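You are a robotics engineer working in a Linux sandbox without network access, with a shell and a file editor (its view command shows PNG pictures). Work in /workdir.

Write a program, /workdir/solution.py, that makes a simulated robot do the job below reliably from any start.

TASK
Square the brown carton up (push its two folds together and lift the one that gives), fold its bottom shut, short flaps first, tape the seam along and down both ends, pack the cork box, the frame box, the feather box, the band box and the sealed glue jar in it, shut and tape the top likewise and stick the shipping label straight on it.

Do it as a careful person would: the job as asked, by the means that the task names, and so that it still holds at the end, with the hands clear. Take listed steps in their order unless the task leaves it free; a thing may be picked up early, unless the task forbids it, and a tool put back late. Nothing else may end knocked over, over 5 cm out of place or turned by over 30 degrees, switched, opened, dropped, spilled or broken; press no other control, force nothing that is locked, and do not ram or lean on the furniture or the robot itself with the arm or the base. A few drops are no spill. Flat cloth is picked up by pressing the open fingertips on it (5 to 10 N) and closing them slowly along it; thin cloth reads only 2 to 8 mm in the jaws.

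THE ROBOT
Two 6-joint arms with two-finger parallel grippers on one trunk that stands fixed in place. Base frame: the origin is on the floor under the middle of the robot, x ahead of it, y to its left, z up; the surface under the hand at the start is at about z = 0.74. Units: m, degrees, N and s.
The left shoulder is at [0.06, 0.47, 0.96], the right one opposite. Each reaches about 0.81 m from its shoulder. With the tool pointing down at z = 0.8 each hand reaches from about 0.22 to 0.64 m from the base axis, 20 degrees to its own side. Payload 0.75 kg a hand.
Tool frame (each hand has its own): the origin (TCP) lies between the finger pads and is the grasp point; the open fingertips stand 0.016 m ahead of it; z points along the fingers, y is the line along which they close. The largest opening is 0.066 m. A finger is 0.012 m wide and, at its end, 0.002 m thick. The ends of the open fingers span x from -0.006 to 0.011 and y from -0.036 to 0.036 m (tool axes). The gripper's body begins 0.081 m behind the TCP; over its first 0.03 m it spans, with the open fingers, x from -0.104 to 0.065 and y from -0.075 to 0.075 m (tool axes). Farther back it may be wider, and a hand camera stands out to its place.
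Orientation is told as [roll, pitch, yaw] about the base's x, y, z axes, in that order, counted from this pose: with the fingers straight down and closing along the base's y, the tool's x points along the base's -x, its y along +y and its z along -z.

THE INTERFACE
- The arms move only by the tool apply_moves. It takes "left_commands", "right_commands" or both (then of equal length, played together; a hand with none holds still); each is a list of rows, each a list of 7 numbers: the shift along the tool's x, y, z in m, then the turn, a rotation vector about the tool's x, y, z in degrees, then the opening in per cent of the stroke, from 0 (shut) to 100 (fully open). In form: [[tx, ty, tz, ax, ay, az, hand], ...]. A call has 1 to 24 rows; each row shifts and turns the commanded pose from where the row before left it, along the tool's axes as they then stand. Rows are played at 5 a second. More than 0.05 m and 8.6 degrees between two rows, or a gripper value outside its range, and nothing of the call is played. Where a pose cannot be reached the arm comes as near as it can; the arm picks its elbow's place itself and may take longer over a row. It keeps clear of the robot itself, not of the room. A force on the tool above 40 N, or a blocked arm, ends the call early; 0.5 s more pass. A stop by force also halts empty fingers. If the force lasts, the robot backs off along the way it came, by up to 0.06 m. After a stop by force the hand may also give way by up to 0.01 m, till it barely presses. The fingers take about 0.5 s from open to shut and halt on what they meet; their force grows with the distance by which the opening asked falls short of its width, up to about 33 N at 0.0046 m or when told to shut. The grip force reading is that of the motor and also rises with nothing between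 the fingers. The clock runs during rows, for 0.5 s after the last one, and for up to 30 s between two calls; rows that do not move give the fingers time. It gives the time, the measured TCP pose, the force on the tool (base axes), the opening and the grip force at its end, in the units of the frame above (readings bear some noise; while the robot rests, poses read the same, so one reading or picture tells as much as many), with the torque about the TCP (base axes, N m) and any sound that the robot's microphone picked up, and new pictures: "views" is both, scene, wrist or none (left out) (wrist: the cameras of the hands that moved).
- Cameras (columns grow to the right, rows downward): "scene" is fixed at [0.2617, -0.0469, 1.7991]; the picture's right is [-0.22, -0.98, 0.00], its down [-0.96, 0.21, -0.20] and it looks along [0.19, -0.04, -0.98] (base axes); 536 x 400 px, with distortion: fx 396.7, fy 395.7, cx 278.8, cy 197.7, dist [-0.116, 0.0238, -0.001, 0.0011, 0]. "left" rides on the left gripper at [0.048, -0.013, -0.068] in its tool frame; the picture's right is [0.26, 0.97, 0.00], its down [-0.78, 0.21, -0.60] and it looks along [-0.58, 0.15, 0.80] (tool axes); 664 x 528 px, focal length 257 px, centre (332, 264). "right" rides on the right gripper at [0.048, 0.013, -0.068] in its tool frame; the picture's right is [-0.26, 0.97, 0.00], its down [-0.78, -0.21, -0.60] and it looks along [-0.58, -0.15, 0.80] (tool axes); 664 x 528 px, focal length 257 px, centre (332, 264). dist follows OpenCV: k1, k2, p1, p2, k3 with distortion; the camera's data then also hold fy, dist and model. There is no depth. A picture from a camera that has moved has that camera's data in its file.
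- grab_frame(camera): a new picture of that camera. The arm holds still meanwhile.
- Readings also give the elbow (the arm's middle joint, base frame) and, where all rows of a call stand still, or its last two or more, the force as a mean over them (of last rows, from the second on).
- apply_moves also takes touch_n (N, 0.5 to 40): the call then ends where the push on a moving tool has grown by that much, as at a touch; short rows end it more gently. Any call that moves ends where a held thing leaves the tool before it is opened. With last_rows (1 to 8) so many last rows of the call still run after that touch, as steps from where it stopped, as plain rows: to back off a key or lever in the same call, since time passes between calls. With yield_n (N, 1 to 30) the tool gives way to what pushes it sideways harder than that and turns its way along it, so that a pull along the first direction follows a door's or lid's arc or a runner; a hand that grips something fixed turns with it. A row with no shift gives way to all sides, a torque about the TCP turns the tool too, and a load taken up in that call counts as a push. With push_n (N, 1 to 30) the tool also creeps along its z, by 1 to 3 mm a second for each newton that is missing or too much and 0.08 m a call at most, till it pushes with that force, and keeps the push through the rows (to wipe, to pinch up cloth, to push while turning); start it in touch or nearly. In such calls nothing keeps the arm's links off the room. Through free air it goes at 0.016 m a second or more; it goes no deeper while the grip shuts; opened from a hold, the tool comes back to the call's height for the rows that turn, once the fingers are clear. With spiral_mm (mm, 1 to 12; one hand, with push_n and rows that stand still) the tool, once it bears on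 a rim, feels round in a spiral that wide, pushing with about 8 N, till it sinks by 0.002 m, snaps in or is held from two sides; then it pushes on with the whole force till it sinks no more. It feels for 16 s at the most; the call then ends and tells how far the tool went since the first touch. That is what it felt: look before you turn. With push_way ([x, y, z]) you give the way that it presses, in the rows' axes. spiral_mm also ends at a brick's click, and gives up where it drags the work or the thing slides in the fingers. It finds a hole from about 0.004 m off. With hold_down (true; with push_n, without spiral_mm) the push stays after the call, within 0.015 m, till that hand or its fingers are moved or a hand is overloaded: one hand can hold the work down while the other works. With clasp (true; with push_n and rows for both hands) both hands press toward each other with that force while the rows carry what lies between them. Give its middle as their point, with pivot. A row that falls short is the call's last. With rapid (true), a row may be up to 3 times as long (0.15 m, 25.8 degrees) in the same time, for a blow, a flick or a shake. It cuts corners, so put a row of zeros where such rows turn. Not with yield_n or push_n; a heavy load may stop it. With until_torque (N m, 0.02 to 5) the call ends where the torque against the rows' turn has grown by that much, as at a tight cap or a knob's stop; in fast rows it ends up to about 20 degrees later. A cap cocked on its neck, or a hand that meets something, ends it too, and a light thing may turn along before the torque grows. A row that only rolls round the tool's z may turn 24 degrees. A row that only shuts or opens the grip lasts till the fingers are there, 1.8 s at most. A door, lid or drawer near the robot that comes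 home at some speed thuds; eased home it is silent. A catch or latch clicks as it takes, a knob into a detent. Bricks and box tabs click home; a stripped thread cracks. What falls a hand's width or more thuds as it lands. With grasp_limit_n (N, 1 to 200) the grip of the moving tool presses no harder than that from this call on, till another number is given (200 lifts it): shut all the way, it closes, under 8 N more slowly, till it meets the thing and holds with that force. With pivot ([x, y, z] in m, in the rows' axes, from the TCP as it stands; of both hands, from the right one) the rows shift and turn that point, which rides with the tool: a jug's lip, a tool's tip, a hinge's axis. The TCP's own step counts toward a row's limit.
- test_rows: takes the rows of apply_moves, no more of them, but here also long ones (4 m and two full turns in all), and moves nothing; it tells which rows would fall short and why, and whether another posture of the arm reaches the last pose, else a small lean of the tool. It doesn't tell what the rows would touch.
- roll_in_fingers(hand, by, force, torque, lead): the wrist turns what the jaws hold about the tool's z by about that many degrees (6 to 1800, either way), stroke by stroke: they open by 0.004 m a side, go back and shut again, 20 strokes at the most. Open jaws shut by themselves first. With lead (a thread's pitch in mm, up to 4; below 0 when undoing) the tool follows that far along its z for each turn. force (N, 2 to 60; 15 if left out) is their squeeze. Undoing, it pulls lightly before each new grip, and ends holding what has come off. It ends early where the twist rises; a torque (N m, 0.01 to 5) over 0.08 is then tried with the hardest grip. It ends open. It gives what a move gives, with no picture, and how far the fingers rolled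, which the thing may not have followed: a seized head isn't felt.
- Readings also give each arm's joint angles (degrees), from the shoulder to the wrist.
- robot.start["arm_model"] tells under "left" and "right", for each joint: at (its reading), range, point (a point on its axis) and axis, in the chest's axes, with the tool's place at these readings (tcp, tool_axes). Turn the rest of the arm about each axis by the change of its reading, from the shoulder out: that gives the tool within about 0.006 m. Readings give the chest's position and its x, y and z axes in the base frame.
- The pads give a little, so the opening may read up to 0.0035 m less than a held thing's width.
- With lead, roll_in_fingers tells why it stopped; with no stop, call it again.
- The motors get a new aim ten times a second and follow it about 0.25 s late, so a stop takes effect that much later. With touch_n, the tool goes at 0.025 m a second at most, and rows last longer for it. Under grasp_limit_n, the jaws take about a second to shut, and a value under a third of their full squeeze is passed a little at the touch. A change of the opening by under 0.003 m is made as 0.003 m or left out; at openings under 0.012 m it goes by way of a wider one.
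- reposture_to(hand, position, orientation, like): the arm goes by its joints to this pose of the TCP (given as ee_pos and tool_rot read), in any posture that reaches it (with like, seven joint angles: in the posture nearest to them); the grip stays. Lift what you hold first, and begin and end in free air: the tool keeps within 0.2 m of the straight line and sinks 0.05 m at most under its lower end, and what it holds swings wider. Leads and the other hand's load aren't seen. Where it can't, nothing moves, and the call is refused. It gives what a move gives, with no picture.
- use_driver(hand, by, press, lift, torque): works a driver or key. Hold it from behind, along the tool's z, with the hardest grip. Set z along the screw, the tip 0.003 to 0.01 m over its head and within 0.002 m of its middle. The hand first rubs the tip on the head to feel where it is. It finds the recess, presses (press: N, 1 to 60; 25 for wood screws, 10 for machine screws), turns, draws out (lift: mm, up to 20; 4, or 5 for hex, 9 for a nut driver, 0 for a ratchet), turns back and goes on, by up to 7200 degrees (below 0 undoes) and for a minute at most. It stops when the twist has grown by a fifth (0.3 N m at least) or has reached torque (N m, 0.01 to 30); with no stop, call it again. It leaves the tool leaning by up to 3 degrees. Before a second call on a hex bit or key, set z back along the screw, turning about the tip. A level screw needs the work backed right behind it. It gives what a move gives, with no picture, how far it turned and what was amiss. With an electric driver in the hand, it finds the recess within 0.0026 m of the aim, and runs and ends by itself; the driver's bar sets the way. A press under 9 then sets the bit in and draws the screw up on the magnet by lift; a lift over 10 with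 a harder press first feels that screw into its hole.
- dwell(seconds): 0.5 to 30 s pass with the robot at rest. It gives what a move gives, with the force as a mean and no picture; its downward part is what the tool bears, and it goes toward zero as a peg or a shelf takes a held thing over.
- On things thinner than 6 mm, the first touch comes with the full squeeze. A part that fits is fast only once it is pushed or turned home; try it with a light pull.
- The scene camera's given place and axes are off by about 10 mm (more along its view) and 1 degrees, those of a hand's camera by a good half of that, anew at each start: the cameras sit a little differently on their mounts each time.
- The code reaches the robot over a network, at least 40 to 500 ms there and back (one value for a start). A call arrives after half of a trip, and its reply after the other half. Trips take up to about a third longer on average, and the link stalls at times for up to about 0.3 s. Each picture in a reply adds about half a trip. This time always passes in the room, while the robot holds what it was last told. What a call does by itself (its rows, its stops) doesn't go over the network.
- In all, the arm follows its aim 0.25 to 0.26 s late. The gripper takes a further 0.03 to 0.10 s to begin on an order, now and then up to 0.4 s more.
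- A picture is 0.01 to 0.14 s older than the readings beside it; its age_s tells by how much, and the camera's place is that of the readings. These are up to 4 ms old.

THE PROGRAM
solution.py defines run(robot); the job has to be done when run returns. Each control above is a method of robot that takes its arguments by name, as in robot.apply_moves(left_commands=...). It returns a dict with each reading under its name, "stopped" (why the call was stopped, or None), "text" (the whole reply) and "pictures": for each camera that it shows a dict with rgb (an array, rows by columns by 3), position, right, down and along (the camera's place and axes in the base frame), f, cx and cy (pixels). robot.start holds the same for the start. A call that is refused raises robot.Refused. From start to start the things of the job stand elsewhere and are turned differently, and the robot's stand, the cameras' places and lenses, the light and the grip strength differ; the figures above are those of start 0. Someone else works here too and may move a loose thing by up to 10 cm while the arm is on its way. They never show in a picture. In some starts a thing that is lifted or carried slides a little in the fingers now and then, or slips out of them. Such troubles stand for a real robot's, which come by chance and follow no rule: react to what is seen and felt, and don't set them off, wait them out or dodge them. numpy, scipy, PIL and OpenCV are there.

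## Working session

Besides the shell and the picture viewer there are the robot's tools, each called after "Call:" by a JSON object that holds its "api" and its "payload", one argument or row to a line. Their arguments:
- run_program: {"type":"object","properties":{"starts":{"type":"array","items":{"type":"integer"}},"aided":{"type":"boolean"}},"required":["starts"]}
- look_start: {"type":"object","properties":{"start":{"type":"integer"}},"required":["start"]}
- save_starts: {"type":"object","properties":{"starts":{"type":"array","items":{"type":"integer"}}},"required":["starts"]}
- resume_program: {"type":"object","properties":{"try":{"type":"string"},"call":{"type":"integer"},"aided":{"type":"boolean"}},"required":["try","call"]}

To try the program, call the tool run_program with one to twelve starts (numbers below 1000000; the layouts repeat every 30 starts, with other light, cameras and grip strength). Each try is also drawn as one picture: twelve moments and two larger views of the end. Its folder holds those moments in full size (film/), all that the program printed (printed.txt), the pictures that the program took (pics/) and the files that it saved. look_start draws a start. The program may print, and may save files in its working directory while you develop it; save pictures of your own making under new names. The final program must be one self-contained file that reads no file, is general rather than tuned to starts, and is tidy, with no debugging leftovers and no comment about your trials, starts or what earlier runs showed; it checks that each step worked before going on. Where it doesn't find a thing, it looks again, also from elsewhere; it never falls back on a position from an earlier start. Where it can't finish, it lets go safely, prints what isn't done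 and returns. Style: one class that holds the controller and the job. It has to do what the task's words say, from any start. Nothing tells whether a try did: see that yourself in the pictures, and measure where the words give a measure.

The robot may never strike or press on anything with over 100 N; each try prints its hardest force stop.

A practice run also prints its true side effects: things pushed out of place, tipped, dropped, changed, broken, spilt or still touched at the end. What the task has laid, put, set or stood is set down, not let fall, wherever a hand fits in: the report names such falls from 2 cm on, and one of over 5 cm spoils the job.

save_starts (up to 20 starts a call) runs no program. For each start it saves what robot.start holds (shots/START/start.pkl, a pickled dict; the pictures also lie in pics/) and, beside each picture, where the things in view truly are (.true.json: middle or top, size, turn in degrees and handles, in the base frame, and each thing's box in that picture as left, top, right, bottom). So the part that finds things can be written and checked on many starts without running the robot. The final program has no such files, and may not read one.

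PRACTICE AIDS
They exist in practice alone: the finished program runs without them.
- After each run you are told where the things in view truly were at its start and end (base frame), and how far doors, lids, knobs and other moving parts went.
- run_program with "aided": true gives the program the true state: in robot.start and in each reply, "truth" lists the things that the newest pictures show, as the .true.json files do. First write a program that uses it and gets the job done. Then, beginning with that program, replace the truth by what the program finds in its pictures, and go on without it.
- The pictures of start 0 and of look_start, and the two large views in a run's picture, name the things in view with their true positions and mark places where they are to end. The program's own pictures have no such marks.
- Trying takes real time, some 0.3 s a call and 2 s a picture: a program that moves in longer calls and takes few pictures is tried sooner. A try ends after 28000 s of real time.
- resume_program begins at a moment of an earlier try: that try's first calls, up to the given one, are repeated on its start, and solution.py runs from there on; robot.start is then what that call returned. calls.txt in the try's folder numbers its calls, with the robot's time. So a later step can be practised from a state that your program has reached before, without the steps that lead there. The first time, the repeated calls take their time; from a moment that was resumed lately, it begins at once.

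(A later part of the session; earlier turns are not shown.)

```bash
cd /workdir; ls; wc -l src/*; cat src/00_head.py src/10_geom.py src/20_shapes.py
```

```text
__pycache__
exp
old
pics
runs
shots
solution.py
src
start0
tmp
tools
   25 src/00_head.py
  159 src/10_geom.py
  166 src/20_shapes.py
  137 src/30_image.py
  298 src/40_motion.py
  238 src/50_vision.py
  117 src/60_goods.py
  164 src/70_setup.py
  123 src/72_stand.py
  191 src/74_shut.py
    5 src/90_run.py
   89 src/dev.py
 1712 total
"""Squares a flat carton up, tapes its bottom, packs it, tapes its top and labels it.

Lengths are in metres, angles in degrees, forces in newtons; poses are 4 x 4 matrices in the base frame.
"""
import itertools
import re

import cv2
import numpy as np
from scipy import sparse
from scipy.sparse.csgraph import connected_components
from scipy.spatial.transform import Rotation

LEFT, RIGHT = HANDS = ('left', 'right')
SIDE, OTHER = {LEFT: 1, RIGHT: -1}, {LEFT: RIGHT, RIGHT: LEFT}
X, Y, Z = np.eye(3)

# The arms.
UPPER_ARM, FOREARM, HAND, ELBOW_OFFSET = 0.30585, 0.3, 0.1997, 11.228
LIMITS = np.array([[-175, -104, 2, -175, -105, -175], [175, 70, 178, 175, 126, 175]])
STIFFNESS = np.array([3.3, 4.6, 6.0, 1.1, 3.0, 0.35])  # N m per degree
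STROKE = 0.066
FINGER_SPHERES = 20
FINGERTIP = np.array([0.004, 0.0, 0.016])


def vec(*values):
    return np.array(values, float)


def norm(v, **options):
    return np.linalg.norm(v, axis=-1, **options)


def unit(v):
    return v / np.maximum(norm(v, keepdims=True), 1e-12)


def sin(angle):
    return np.sin(np.radians(angle))


def cos(angle):
    return np.cos(np.radians(angle))


def atan(y, x):
    return np.degrees(np.arctan2(y, x))


def wrap(angle, period=360):
    return (angle + period / 2) % period - period / 2


def heading(angle):
    return vec(cos(angle), sin(angle), 0)


def turn(axis, angle):
    """Pose (or stack of poses) turned about a unit axis."""
    cross = np.zeros((4, 4))
    cross[:3, :3] = [[0, -axis[2], axis[1]], [axis[2], 0, -axis[0]], [-axis[1], axis[0], 0]]
    angle = np.asarray(angle, float)[..., None, None]
    return np.eye(4) + sin(angle) * cross + (1 - cos(angle)) * (cross @ cross)


def shift(offset):
    pose = np.eye(4)
    pose[:3, 3] = offset
    return pose


def motion(step):
    """Pose from a shift and a rotation vector."""
    pose = shift(step[:3])
    pose[:3, :3] = Rotation.from_rotvec(step[3:6], degrees=True).as_matrix()
    return pose


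def between(start, end):
    """Shift and rotation vector that lead from one pose to another, in the first one's axes."""
    change = np.linalg.solve(start, end)
    return np.r_[change[:3, 3], Rotation.from_matrix(change[:3, :3]).as_rotvec(degrees=True)]


def apply(pose, points):
    return np.asarray(points) @ pose[:3, :3].T + pose[:3, 3]


def axes(z, y, origin=(0, 0, 0)):
    """Pose with the given z axis and its y axis as near to the given one as it can be."""
    z = unit(z)
    y = unit(y - z * (y @ z))
    pose = shift(origin)
    pose[:3, :3] = np.column_stack([np.cross(y, z), y, z])
    return pose


def bearing(way):
    return atan(way[1], way[0])


def pointing(azimuth, slope, roll=0.0):
    """A tool that points that way and that far down; without roll its fingers close level."""
    return turn(Z, azimuth) @ turn(Y, 90 + slope) @ turn(Z, roll)


def tip_at(point, attitude, beside=0.0):
    """Tool pose that puts the fingertips' middle, or a place `beside` it in the tool's axes, at a point."""
    return shift(point) @ attitude @ shift(-FINGERTIP - beside)


def tip_on(point, attitude, way):
    """Tool pose in which the shut fingertips, coming along `way`, just touch a point."""
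    return tip_at(point, attitude, np.clip(4 * way @ attitude[:3, :3], -1, 1) * (0.005, 0.002, 0))


def raised(pose, height):
    return shift(height * Z) @ pose


def line(start, end, pace=0.03, swing=7.0, count=None):
    """Evenly spaced poses after `start`, up to `end`."""
    step = between(start, end)
    count = count or max(1, int(np.ceil(max(norm(step[:3]) / pace, norm(step[3:]) / swing))))
    return [start @ motion(step * k / count) for k in range(1, count + 1)]


def eased(start, path):
    """The path with its last step drawn out, so that the hand comes to rest gently."""
    before = path[-2] if len(path) > 1 else start
    step = between(before, path[-1])
    if norm(step[:3]) < 0.008 and norm(step[3:]) < 2:
        return list(path)
    return [*path[:-1], before @ motion(0.6 * step), before @ motion(0.9 * step), path[-1]]


def shoulder(hand):
    return vec(0.06, 0.47 * SIDE[hand], 0.96)


def forward(hand, q):
    """Tool pose, elbow and wrist at joint angles (or a stack of them)."""
    q1, q2, q3, q4, q5, q6 = np.moveaxis(q, -1, 0)
    sense = -SIDE[hand]
    waist = turn(Z, sense * q1)
    elbow = shoulder(hand) + (waist @ turn(Y, q2 + ELBOW_OFFSET))[..., :3, 2] * UPPER_ARM
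    forearm = waist @ turn(Y, q2 + q3 - 90)
    wrist = elbow + forearm[..., :3, 0] * FOREARM
    tool = forearm @ turn(X, sense * q4) @ turn(Y, q5) @ turn(X, sense * q6) @ turn(Y, 90)
    tool[..., :3, 3] = wrist + tool[..., :3, 2] * HAND
    return tool, elbow, wrist


def inverse(hand, tool, bend):
    """Joint angles for tool poses, with the wrist bent down (1) or up (-1); NaN where out of reach."""
    sense = -SIDE[hand]
    arm = tool[..., :3, 3] - tool[..., :3, 2] * HAND - shoulder(hand)
    span = norm(arm)
    span = np.where((span < UPPER_ARM + FOREARM) & (span > 0.05), span, np.nan)
    waist = atan(arm[..., 1], arm[..., 0])
    rise = np.degrees(np.arccos((UPPER_ARM ** 2 + span ** 2 - FOREARM ** 2) / (2 * UPPER_ARM * span)))
    inner = np.degrees(np.arccos((UPPER_ARM ** 2 + FOREARM ** 2 - span ** 2) / (2 * UPPER_ARM * FOREARM)))
    q2 = atan(norm(arm[..., :2]), arm[..., 2]) - rise - ELBOW_OFFSET
    q3 = 180 - inner + ELBOW_OFFSET
    m = turn(Y, 90 - q2 - q3) @ turn(Z, -waist) @ tool @ turn(Y, -90)
    q4 = atan(bend * m[..., 1, 0], -bend * m[..., 2, 0])
    q5 = bend * np.degrees(np.arccos(np.clip(m[..., 0, 0], -1, 1)))
    q6 = atan(bend * m[..., 0, 1], bend * m[..., 0, 2])
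    return np.stack([sense * waist, q2, q3, sense * q4, q5, sense * q6], -1)


def leeway(q):
    """How far postures are from the joints' ends and from a straight elbow or wrist, roughly in degrees."""
    ends = np.minimum(q - LIMITS[0], LIMITS[1] - q).min(-1)
    return np.nan_to_num(np.minimum(ends, np.minimum(0.7 * (q[..., 2] - 22), 1.5 * np.abs(q[..., 4]) - 8)), nan=-99)


def jacobian(hand, q):
    """Shift (m) and turn (rad) of the tool for each radian of each joint."""
    tool, nudged = forward(hand, q)[0], forward(hand, q + 0.01 * np.eye(6))[0]
    spin = nudged[:, :3, :3] @ tool[:3, :3].T
    return np.c_[nudged[:, :3, 3] - tool[:3, 3], spin[:, 2, 1], spin[:, 0, 2], spin[:, 1, 0]].T / np.radians(0.01)


def block(centre, size):
    """A box, as the matrix that maps the cube from -1 to 1 onto it."""
    return shift(centre) @ np.diag([*np.divide(size, 2), 1])


def drum(centre, radius, height, count=8):
    """An upright cylinder made of boxes."""
    slab = block((0, 0, 0), (2 * radius, 2 * radius * np.tan(np.pi / 2 / count), height))
    return shift(centre) @ turn(Z, np.arange(count) * 180 / count) @ slab


def edge_points(boxes, spacing):
    """Points along the edges of boxes: for each its box, its place in the cube and its edge's axis."""
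    index, places, along = [], [], []
    for k, axis in itertools.product(range(len(boxes)), range(3)):
        count = int(np.ceil(2 * norm(boxes[k, :3, axis]) / spacing))
        grid = np.meshgrid((2 * np.arange(count) + 1) / count - 1, (-1, 1), (-1, 1))
        places.append(np.roll(np.reshape(grid, (3, -1)).T, axis, 1))
        index += [k] * 4 * count
        along += [axis] * 4 * count
    return np.array(index), np.c_[np.vstack(places), np.ones(len(index))], np.array(along)


def on_boxes(boxes, index, places):
    return np.einsum('nij,nj->ni', boxes[index, :3], places)


def wireframe(boxes, spacing=0.025):
    """Evenly thinned points on the edges of boxes."""
    points = on_boxes(boxes, *edge_points(boxes, spacing / 3)[:2])
    points = points[np.argsort(-norm(points - points.mean(0)))]
    return points[np.unique(np.round(points / spacing), axis=0, return_index=True)[1]]


def distance(points, boxes):
    """Signed distance of each point from each box."""
    half = np.linalg.norm(boxes[:, :3, :3], axis=1)
    ways = boxes[:, :3, :3] / half[:, None]
    local = np.tensordot(points, ways, (-1, 1)) - np.einsum('ki,kij->kj', boxes[:, :3, 3], ways)
    beyond = np.abs(local) - half
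    return norm(np.maximum(beyond, 0)) + np.minimum(beyond.max(-1), 0)


def cast(origin, rays, boxes):
    """How far each ray runs, in its own lengths, till it meets one of the boxes."""
    back = np.linalg.inv(boxes)
    start = back[:, :3, :3] @ origin + back[:, :3, 3]
    way = np.tensordot(rays, back[:, :3, :3], (-1, 2)) + 1e-12
    enter, leave = ((-np.sign(way) - start) / way).max(-1), ((np.sign(way) - start) / way).min(-1)
    return np.where((enter < leave) & (enter > 0), enter, np.inf).min(-1)


def hand_spheres(opening):
    """Spheres (x, y, z, radius) that fill the fingers, their rail, the cameras and the wrist."""
    finger = [(0.004, 0.004, 0.0, 0.009), (-0.009, 0.007, -0.001, 0.011), (-0.024, 0.01, -0.003, 0.015),
              (-0.044, 0.013, -0.008, 0.02), (-0.064, 0.013, -0.006, 0.01)]
    spheres = [(x, side * (opening / 2 + r), z, r) for z, r, *xs in finger for x in xs for side in (1, -1)]
    spheres += [(x, y, -0.092, 0.016) for y in np.linspace(-0.06, 0.06, 7) for x in (-0.01, 0.01)]
    spheres += [(0.05, 0, -0.082, 0.02), (-0.05, 0, -0.13, 0.018)]
    spheres += [(x, y, z, 0.02) for x, z in ((-0.1, -0.115), (-0.08, -0.128), (-0.105, -0.135))
                for y in (-0.008, 0.008)]
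    return np.array(spheres + [(-0.008, 0, z, 0.036) for z in (-0.125, -0.16, -0.2)])


def arm_spheres(hand, q, carried):
    """Centres and radii of spheres round an arm and what it carries, for a stack of postures."""
    tool, elbow, wrist = forward(hand, q)
    centres = carried[:, :3] @ np.swapaxes(tool[:, :3, :3], 1, 2) + tool[:, None, :3, 3]
    links = [np.linspace(wrist, elbow, 8, axis=1), np.linspace(elbow, shoulder(hand), 6, axis=1)]
    return np.concatenate([centres, *links], 1), np.r_[carried[:, 3], np.full(14, 0.04)]


# Colours as ranges of hue, saturation and value, once the picture is balanced on the table's green.
TABLE_GREEN = vec(0.3825, 0.5, 0.435)
COLOURS = {
    'table': ((115, 175), (0.13, 0.34), (0.12, 9)),
    'card': ((25, 52), (0.27, 1), (0.1, 9)),
    'tape': ((22, 41), (0.54, 1), (0.1, 9)),
    'red': ((-15, 15), (0.35, 1), (0.1, 9)),
    'yellow': ((42, 62), (0.42, 1), (0.1, 9)),
    'green': ((120, 160), (0.35, 1), (0.08, 9)),
    'blue': ((200, 230), (0.36, 1), (0.1, 9)),
    'white': ((-180, 360), (-1, 0.12), (0.36, 9)),
}

# The things of the job, each in its own frame.
CARTON, GUN, LABEL, FEEDER = 'carton', 'tape gun', 'shipping label', 'label feeder'
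CORKS, FRAMES, FEATHERS, BANDS, JAR = 'cork box', 'frame box', 'feather box', 'band box', 'glue jar'
GOODS = {CORKS: ('blue', vec(0.084, 0.055, 0.027)), FRAMES: ('green', vec(0.095, 0.042, 0.04)),
         FEATHERS: ('yellow', vec(0.09, 0.05, 0.03)), BANDS: ('red', vec(0.06, 0.045, 0.029)),
         JAR: ('white', vec(0.044, 0.044, 0.038))}
SHAPES = {name: {colour: block((0, 0, 0), size)[None]} for name, (colour, size) in GOODS.items()}
SHAPES[JAR] = {'white': drum((0, 0, 0), 0.022, 0.038)}
SHAPES[LABEL] = {'white': block((0, 0, 0), (0.114, 0.076, 0.0004))[None]}
SHAPES[FEEDER] = {None: block((0.027, 0, -0.0385), (0.118, 0.12, 0.074))[None]}
# The gun's origin is the middle of its roller; x runs from the handle to the roller, y toward the roll.
SHAPES[GUN] = {
    'tape': drum((-0.107, 0.0595, 0), 0.0537, 0.049, 14),
    'red': np.array([block((-0.2305, 0.0315, 0), (0.129, 0.022, 0.028)),
                     block((-0.2305, 0.0315, 0), (0.129, 0.019, 0.031)),
                     *drum((-0.107, 0.0595, 0.024), 0.0367, 0.002, 10)]),
    None: np.array([block((-0.03, 0.01, 0), (0.085, 0.045, 0.05))]),
}
RESTING = {GUN: 0.029, LABEL: 0.075, CARTON: 0.006, **{name: size[2] / 2 for name, (_, size) in GOODS.items()}}
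ROLLER = 0.0125
GUN_GRASP = shift((-0.186, 0.0315, -0.009)) @ pointing(0, 50, 180)

# The carton's x runs along its length and its z toward the end that is being worked on.
LENGTH, WIDTH, BOARD, FLAP = 0.21, 0.15, 0.0035, 0.0755
LONG_HINGE, SHORT_HINGE = 0.0505, 0.047
END, FACE = LENGTH / 2 + BOARD, LONG_HINGE + BOARD / 2
# The flaps that each hand works on.
LONG_FLAP, SHORT_FLAP = {LEFT: 0, RIGHT: 2}, {LEFT: 1, RIGHT: 3}

# Where both arms reach all sides of the carton.
WORK_SPOT, WORK_YAW = vec(0.39, -0.13), 143
# Azimuth, slope and swing with which the left hand fits between the robot's stand and the opening carton.
PIN_HOLDS = ((0, 42, 20), (15, 42, 20), (15, 48, 30), (15, 48, 40), (0, 47, 22), (-15, 42, 20))


def wall_frame(skew, k):
    """The middle of a wall, with x along it and y inward; `skew` is the angle between the walls."""
    middle = (1 if k in (1, 2) else -1) * (LENGTH * X if k % 2 else WIDTH * heading(skew)) / 2
    return shift(middle) @ turn(Z, 180 * (k // 2) + skew * (k % 2)) @ shift(-BOARD / 2 * Y)


def flap_frame(skew, k, fold, end=1):
    """The middle of a flap's hinge, turned inward with the flap."""
    return wall_frame(skew, k) @ shift(end * (SHORT_HINGE if k % 2 else LONG_HINGE) * Z) @ turn(X, -end * fold)


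def carton_panels(bends):
    """Walls and flaps; `bends` holds the angle between the walls, then the four upper and four lower folds."""
    panels = []
    for k, (span, hinge) in enumerate([(LENGTH, LONG_HINGE), (WIDTH, SHORT_HINGE)] * 2):
        panels.append(wall_frame(bends[0], k) @ block((0, 0, 0), (span, BOARD, 2 * hinge)))
        for end, fold in ((1, bends[1 + k]), (-1, bends[5 + k])):
            panels.append(flap_frame(bends[0], k, fold, end) @ block(end * FLAP / 2 * Z, (span - 0.004, BOARD, FLAP)))
    return np.array(panels)


def edge_grasp(along, lean, roll, depth=0.03, tilt=0.0):
    """The tool on a flap's free edge, in the flap's frame; it leans along the flap and tilts outward from it."""
    return tip_at((along, 0, FLAP - depth), turn(X, tilt) @ turn(Y, 180 + lean) @ turn(Z, roll))


def before_edge(grasp):
    """Where the tool waits before it takes a flap."""
    tip = apply(grasp, FINGERTIP)
    return shift((tip[0], 0, FLAP + 0.016)) @ turn(X, 57 * grasp[1, 2]) @ shift(-tip) @ grasp


CELL = 0.005
GRID = np.stack(np.meshgrid(np.arange(0.15, 0.85, CELL), np.arange(-0.8, 0.55, CELL), 0, indexing='ij'), -1)[:, :, 0]
CORNERS = np.array(list(itertools.product((-1, 1), repeat=3)))
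# How far a thing may be from where it is thought to be: shift, turn, then the carton's bends.
ON_TABLE = (0.03, 0.03, 0, 0, 0, 15)
LYING = (0.03, 0.03, 0.01, 0, 0, 15, 15, *[3] * 8)
STANDING = (0.03, 0.03, 0.001, 0, 0, 10, 3, *[8] * 4)
HANGING = (0.02, 0.02, 0.01, 4, 4, 8, 15, *[3] * 8)


def first(items):
    return items[0]
```

```bash
cd /workdir; cat src/40_motion.py
```

```text
class CartonPacker:
    """Drives both arms, keeps track of the things on the table and does the job."""

    def __init__(self, robot):
        self.robot = robot
        self.reply = robot.start
        self.random = np.random.default_rng(0)
        # What the calibration finds.
        self.offset = {hand: np.zeros(6) for hand in HANDS}
        self.base = {hand: np.eye(4) for hand in HANDS}
        self.mount = {camera: np.eye(4) for camera in (*HANDS, 'scene')}
        self.gains = {camera: np.ones(3) / 255 for camera in self.mount}
        # What each arm has been told.
        self.sent = {hand: self.read_pose(hand) for hand in HANDS}
        self.aim = {hand: self.joints(hand) for hand in HANDS}
        self.drift, self.strain, self.bias = ({hand: np.zeros(6) for hand in HANDS} for _ in range(3))
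        self.force = {hand: np.zeros(3) for hand in HANDS}
        self.opening = {hand: STROKE for hand in HANDS}
        self.sounds = ''
        # The room.
        self.table = 0.74
        self.edges = vec(0.2, 0.3)
        self.fixtures = [block((0, 0, 0.8), (0.374, 1.2, 0.07))]
        self.unknown = [block((0.6, 0, 0.8), (0.8, 2, 0.12)), block((0.85, 0, 0.9), (0.34, 2, 0.3))]
        self.place = {}
        self.held = {}
        self.bends = np.r_[2.0, np.zeros(8)]
        self.size = {name: size for name, (_, size) in GOODS.items()}
        self.packed = []

    # ------------------------------------------------------------------ readings

    def read_pose(self, hand):
        pose = shift(self.reply[hand + '_ee_pos'])
        pose[:3, :3] = Rotation.from_euler('xyz', self.reply[hand + '_tool_rot'], degrees=True).as_matrix()
        return pose @ turn(Y, 180)

    def joints(self, hand):
        """True joint angles; the pose reading is finer than the joint readings wherever the two agree."""
        coarse = np.delete(np.array(self.reply[hand + '_joint angles'], float), 2)
        fine = inverse(hand, self.read_pose(hand), 1 if coarse[4] > 0 else -1)
        return (fine if np.abs(fine - coarse).max() < 1 else coarse) + self.offset[hand]

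    def tool(self, hand):
        """Where the tool truly is."""
        return self.base[hand] @ forward(hand, self.joints(hand))[0]

    def goal(self, hand):
        """Where the tool is meant to be."""
        return self.base[hand] @ forward(hand, self.aim[hand])[0]

    def posture(self, hand, poses, bend=None):
        return inverse(hand, np.linalg.inv(self.base[hand]) @ poses, bend or np.sign(self.aim[hand][4]))

    def gap(self, hand):
        return self.reply[hand + '_grip_width']

    # ------------------------------------------------------------------ moving

    def command(self, hand, q, force):
        """The pose to send for the joints to rest at q with a force, despite their give and their friction."""
        tool, _, wrist = forward(hand, q)
        name, grip = self.held.get(hand, (None, None))
        lever = tool[:3, :3] @ (grip[:3, 3] if name == GUN else FINGERTIP)
        wrench = np.r_[force, np.cross(lever, force)]
        if name == GUN:
            wrench += 3 * np.r_[Z, np.cross(0.36 * lever, Z)]
        strain = jacobian(hand, q).T @ wrench / STIFFNESS + self.bias[hand]
        travel = q - self.aim[hand] + strain - self.strain[hand]
        self.aim[hand], self.strain[hand] = q, strain
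        self.drift[hand] = np.clip(self.drift[hand] + travel / 0.15, -1, 1)
        stretch = norm(((wrist + tool[:3, 3]) / 2 - shoulder(hand))[:2]) - 0.4
        sag = vec(-0.2, -0.1 + 2.7 * stretch, 0.25, 0.55, 0.1, -0.2)
        friction = vec(0.1, 0.9 + 1.8 * stretch + 0.15 * (name == GUN), 0.35, 0.3, 0.35, 0.15)
        return forward(hand, q - self.offset[hand] + friction * self.drift[hand] - sag + strain)[0]

    def play(self, paths, forces=None, **options):
        """Leads hands through poses, five a second, while their push goes over to `forces`."""
        count = max(map(len, paths.values()))
        postures = {hand: self.posture(hand, np.array([*path] + [path[-1]] * (count - len(path))))
                    for hand, path in paths.items()}
        for hand, q in postures.items():
            jump = np.abs(np.diff([self.aim[hand], *q], axis=0)).max()
            if not (((q > LIMITS[0] - 3) & (q < LIMITS[1] + 3)).all() and jump < 90):
                raise RuntimeError(f'the {hand} arm cannot reach')
        pushes = {hand: np.linspace(self.force[hand], (forces or {}).get(hand, self.force[hand]), count + 1)[1:]
                  for hand in paths}
        rows = [{hand: self.sent[hand] for hand in paths}]
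        for k in range(count):
            last, poses = rows[-1], {hand: self.command(hand, postures[hand][k], pushes[hand][k]) for hand in paths}
            parts = max(len(line(last[hand], poses[hand], 0.045, 8)) for hand in paths)
            rows += [dict(zip(paths, row)) for row in zip(*(line(last[h], poses[h], count=parts) for h in paths))]
        self.force.update({hand: push[-1] for hand, push in pushes.items()})
        self.send(rows[1:], **options)

    def send(self, rows, **options):
        """Sends poses as relative rows, in as many calls as it takes."""
        while rows:
            commands = {hand + '_commands': [] for hand in rows[0]}
            for row in rows[:24]:
                for hand, pose in row.items():
                    step = [*between(self.sent[hand], pose), 100 * min(self.opening[hand] / STROKE, 1)]
                    commands[hand + '_commands'].append([float(value) for value in step])
                    self.sent[hand] = pose
            self.reply = self.robot.apply_moves(**commands, **options)
            self.sounds += ' '.join(re.findall(r'heard:.*', self.reply['text']))
            stopped, played = self.reply['stopped'], 24
            if stopped or 'out of reach' in self.reply['text']:
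                self.sent = {hand: self.read_pose(hand) for hand in HANDS}
                row = re.search(r'row (\d+)', self.reply['text'])
                if not (row and 'held thing' in (stopped or '')) or any(map(self.has_lost, HANDS)):
                    self.forget_aims()
                    raise RuntimeError(f'a move ended early ({stopped or "out of reach"})')
                # A flap that slides off the fingers is reported as a thing let go: carry on from there.
                played = min(int(row[1]), len(rows))
                onward = [line(self.sent[hand], pose, count=4) for hand, pose in rows[played - 1].items()]
                rows[played:played] = [dict(zip(rows[0], poses)) for poses in zip(*onward)]
            rows = rows[played:]

    def forget_aims(self):
        """Takes the arms as they stand."""
        for hand in HANDS:
            self.aim[hand], self.force[hand] = self.joints(hand), np.zeros(3)
            self.drift[hand], self.strain[hand], self.bias[hand] = np.zeros((3, 6))

    def clamped(self, hand):
        """Whether a hand that is told to shut has something between its fingers."""
        return self.opening[hand] == 0 and self.gap(hand) > 0.0006

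    def has_lost(self, hand):
        name = self.held.get(hand, (None,))[0]
        return name is not None and self.gap(hand) < {LABEL: -1, CARTON: 0.0006}.get(name, 0.012)

    def go(self, hand, target, pace=0.03, swing=7.0, force=None):
        start = self.goal(hand)
        self.play({hand: eased(start, line(start, target, pace, swing))}, None if force is None else {hand: force})

    def go_by(self, hand, offset, pace=0.03):
        self.go(hand, shift(offset) @ self.goal(hand), pace)

    def go_both(self, targets, pace=0.02, swing=6.0, forces=None):
        count = max(len(line(self.goal(hand), pose, pace, swing)) for hand, pose in targets.items())
        self.play({hand: line(self.goal(hand), pose, count=count) for hand, pose in targets.items()}, forces)

    def press(self, hand, force, rows=5):
        self.play({hand: [self.goal(hand)] * rows}, {hand: force})

    def grip(self, hand, opening, **options):
        self.opening[hand] = opening
        self.play({hand: [self.goal(hand)] * 3}, **options)

    def trim(self, *hands):
        """Makes up for what free arms stand off their aims."""
        for hand in hands:
            self.bias[hand] = np.clip(self.bias[hand] + self.aim[hand] - self.joints(hand), -2.5, 2.5)
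        self.play({hand: [self.goal(hand)] * 2 for hand in hands})

    def wait(self, seconds):
        self.reply = self.robot.dwell(seconds=seconds)

    # ------------------------------------------------------------------ keeping clear

    def pose_of(self, name):
        for hand, (held, grip) in self.held.items():
            if held == name:
                return self.tool(hand) @ grip
        return self.place[name]

    def parts(self, name, bends=None):
        """A thing's boxes by their colour, in its own frame."""
        return {'card': carton_panels(self.bends if bends is None else bends)} if name == CARTON else SHAPES[name]

    def body(self, name):
        return np.concatenate(list(self.parts(name).values()))

    def obstacles(self, skip=()):
        """The boxes of all that stands in the room, the carton's last."""
        names = sorted((name for name in self.place if name not in skip), key=CARTON.__eq__)
        return np.concatenate([self.fixtures + self.unknown, *(self.pose_of(name) @ self.body(name) for name in names)])

    def carried(self, hand, opening=None):
        """Spheres round a hand and what it holds, in the tool's frame."""
        spheres = hand_spheres(self.opening[hand] if opening is None else opening)
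        if hand in self.held:
            name, grip = self.held[hand]
            points = wireframe(grip @ self.body(name))
            spheres = np.vstack([spheres, np.c_[points, np.full(len(points), 0.002)]])
        return spheres

    def gauge(self, hand, opening=None, skip=(), working=False):
        """A function that gives, for postures, the room to each obstacle, to the table and to the other arm.

        The fingers of a working hand may touch the table and the carton.
        """
        other = OTHER[hand]
        skip = [*skip, *(name for name, _ in self.held.values())]
        boxes, carried = self.obstacles(skip), self.carried(hand, opening)
        touchable = slice(len(self.obstacles([*skip, CARTON])), -1)
        (others,), other_radii = arm_spheres(other, self.aim[other][None], self.carried(other))

        def room(q):
            centres, radii = arm_spheres(hand, q, carried)
            squares = (centres ** 2).sum(-1)[..., None] + (others ** 2).sum(-1) - 2 * centres @ others.T
            apart = (np.sqrt(np.abs(squares)) - other_radii).min(-1) + (1 if other in skip else -0.008)
            gaps = np.dstack([distance(centres, boxes), centres[..., 2] - self.table, apart]) - radii[:, None]
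            gaps[:, :FINGER_SPHERES, touchable] += working
            return gaps.min(1)
        return room

    def choose(self, hand, paths, costs=0.0, opening=None, skip=(), bend=1, enough=14):
        """Index and margin (degrees or millimetres) of the path that is easiest to reach and keeps clearest."""
        q = self.posture(hand, np.array(paths), bend)
        jumps = np.abs(np.diff(q, axis=1, prepend=q[:, :1])).max((1, 2))
        margins = np.where(jumps > 150, -99, np.minimum(leeway(q).min(1), enough))
        room, checked = self.gauge(hand, opening, skip, working=True), margins <= -99
        while True:
            k = np.argmax(np.minimum(margins, 10 * margins - 45) - costs)
            if checked[k]:
                return k, margins[k]
            margins[k], checked[k] = min(margins[k], 1000 * room(q[k]).min()), True

    def best(self, hand, options, path, cost=None, **settings):
        """The option, a tuple of arguments for `path` and `cost`, whose path suits a hand best."""
        options = list(options)
        costs = np.array([cost(*option) if cost else 0 for option in options])
        k, margin = self.choose(hand, [path(*option) for option in options], costs, **settings)
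        if margin < -4:
            raise RuntimeError(f'the {hand} hand has no room to work')
        return options[k]

    def route(self, hand, end):
        """Postures through which the arm gets to `end` with room to spare."""
        start, room = self.aim[hand], self.gauge(hand)
        ends = np.array([start, end])
        tight, tools = room(ends), forward(hand, ends)[0][:, :3, 3]

        def free(a, b):
            q = np.linspace(a, b, int(np.abs((b - a) * (1, 1, 1, 0.4, 0.5, 0.4)).max() / 2) + 2)
            away = norm(forward(hand, q)[0][:, None, :3, 3] - tools)
            need = np.minimum((tight - 0.003 + 0.12 * np.maximum(away[..., None] - 0.03, 0)).min(1), 0.03)
            return all((room(q[k::4]) > need[k::4]).all() for k in range(min(4, len(q))))

        if free(start, end):
            return [end]
        trees = [[[start]], [[end]]]
        for k in range(500):
            spread = vec(12, 10, 12, 15, 15, 20) * (0.5 + k / 100)
            via = start + (end - start) * self.random.choice([0, 0.5, 1]) + self.random.normal(size=6) * spread
            via[1] -= spread[1]
            if leeway(via) < 4 or via[4] * start[4] < 0 or room(via[None]).min() < min(0.02, tight.min()):
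                continue
            links = [next((branch + [via] for branch in tree[:1] + tree[:0:-1][:3] if free(branch[-1], via)), None)
                     for tree in trees]
            if all(links):
                return links[0][1:] + links[1][-2::-1]
            for tree, link in zip(trees, links):
                if link:
                    tree.append(link)
        raise RuntimeError(f'the {hand} arm finds no free way')

    def travel(self, hand, end):
        """Takes an arm through free air to a posture."""
        self.bias[hand] = np.zeros(6)
        if end[4] * self.aim[hand][4] < 0:
            aloft = vec(10, -20, 95, 0, -25 * np.sign(end[4]), 0)
            self.travel(hand, aloft)
            read = aloft * (1, 1, 1, 1, -1, 1) - self.offset[hand]
            self.sent[hand] = pose = forward(hand, read)[0]
            angles = Rotation.from_matrix((pose @ turn(Y, 180))[:3, :3]).as_euler('xyz', degrees=True)
            self.reply = self.robot.reposture_to(hand=hand, position=pose[:3, 3].tolist(),
                                                 orientation=angles.tolist(), like=np.insert(read, 2, 0).tolist())
            self.aim[hand] = read + self.offset[hand]
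        path, start = [], self.aim[hand]
        pace = 0.025 if hand in self.held else 0.038
        for stop in self.route(hand, end):
            poses = forward(hand, np.linspace(start, stop, 11))[0]
            steps = np.array([between(a, b) for a, b in zip(poses, poses[1:])]) * 10
            count = max(norm(steps[:, :3]).max() / pace, norm(steps[:, 3:]).max() / 7, np.abs(stop - start).max() / 12)
            poses = self.base[hand] @ forward(hand, np.linspace(start, stop, int(count) + 2))[0]
            path, start = path + eased(poses[0], poses[1:]), stop
        self.play({hand: path})

    def move(self, hand, target, opening=None, bend=1):
        """Takes a tool through free air to a pose."""
        end = self.posture(hand, target, bend)
        if leeway(end) < -3:
            raise RuntimeError(f'the {hand} arm cannot reach')
        if opening is not None:
            self.opening[hand] = opening
        self.travel(hand, end)

    def park(self, *hands):
        for hand in hands:
            rest = shift((0.3, 0.6 * SIDE[hand], 1.05)) @ pointing(0, 90)
            if norm(between(self.goal(hand), rest)) > 0.01:
                self.move(hand, rest)
```

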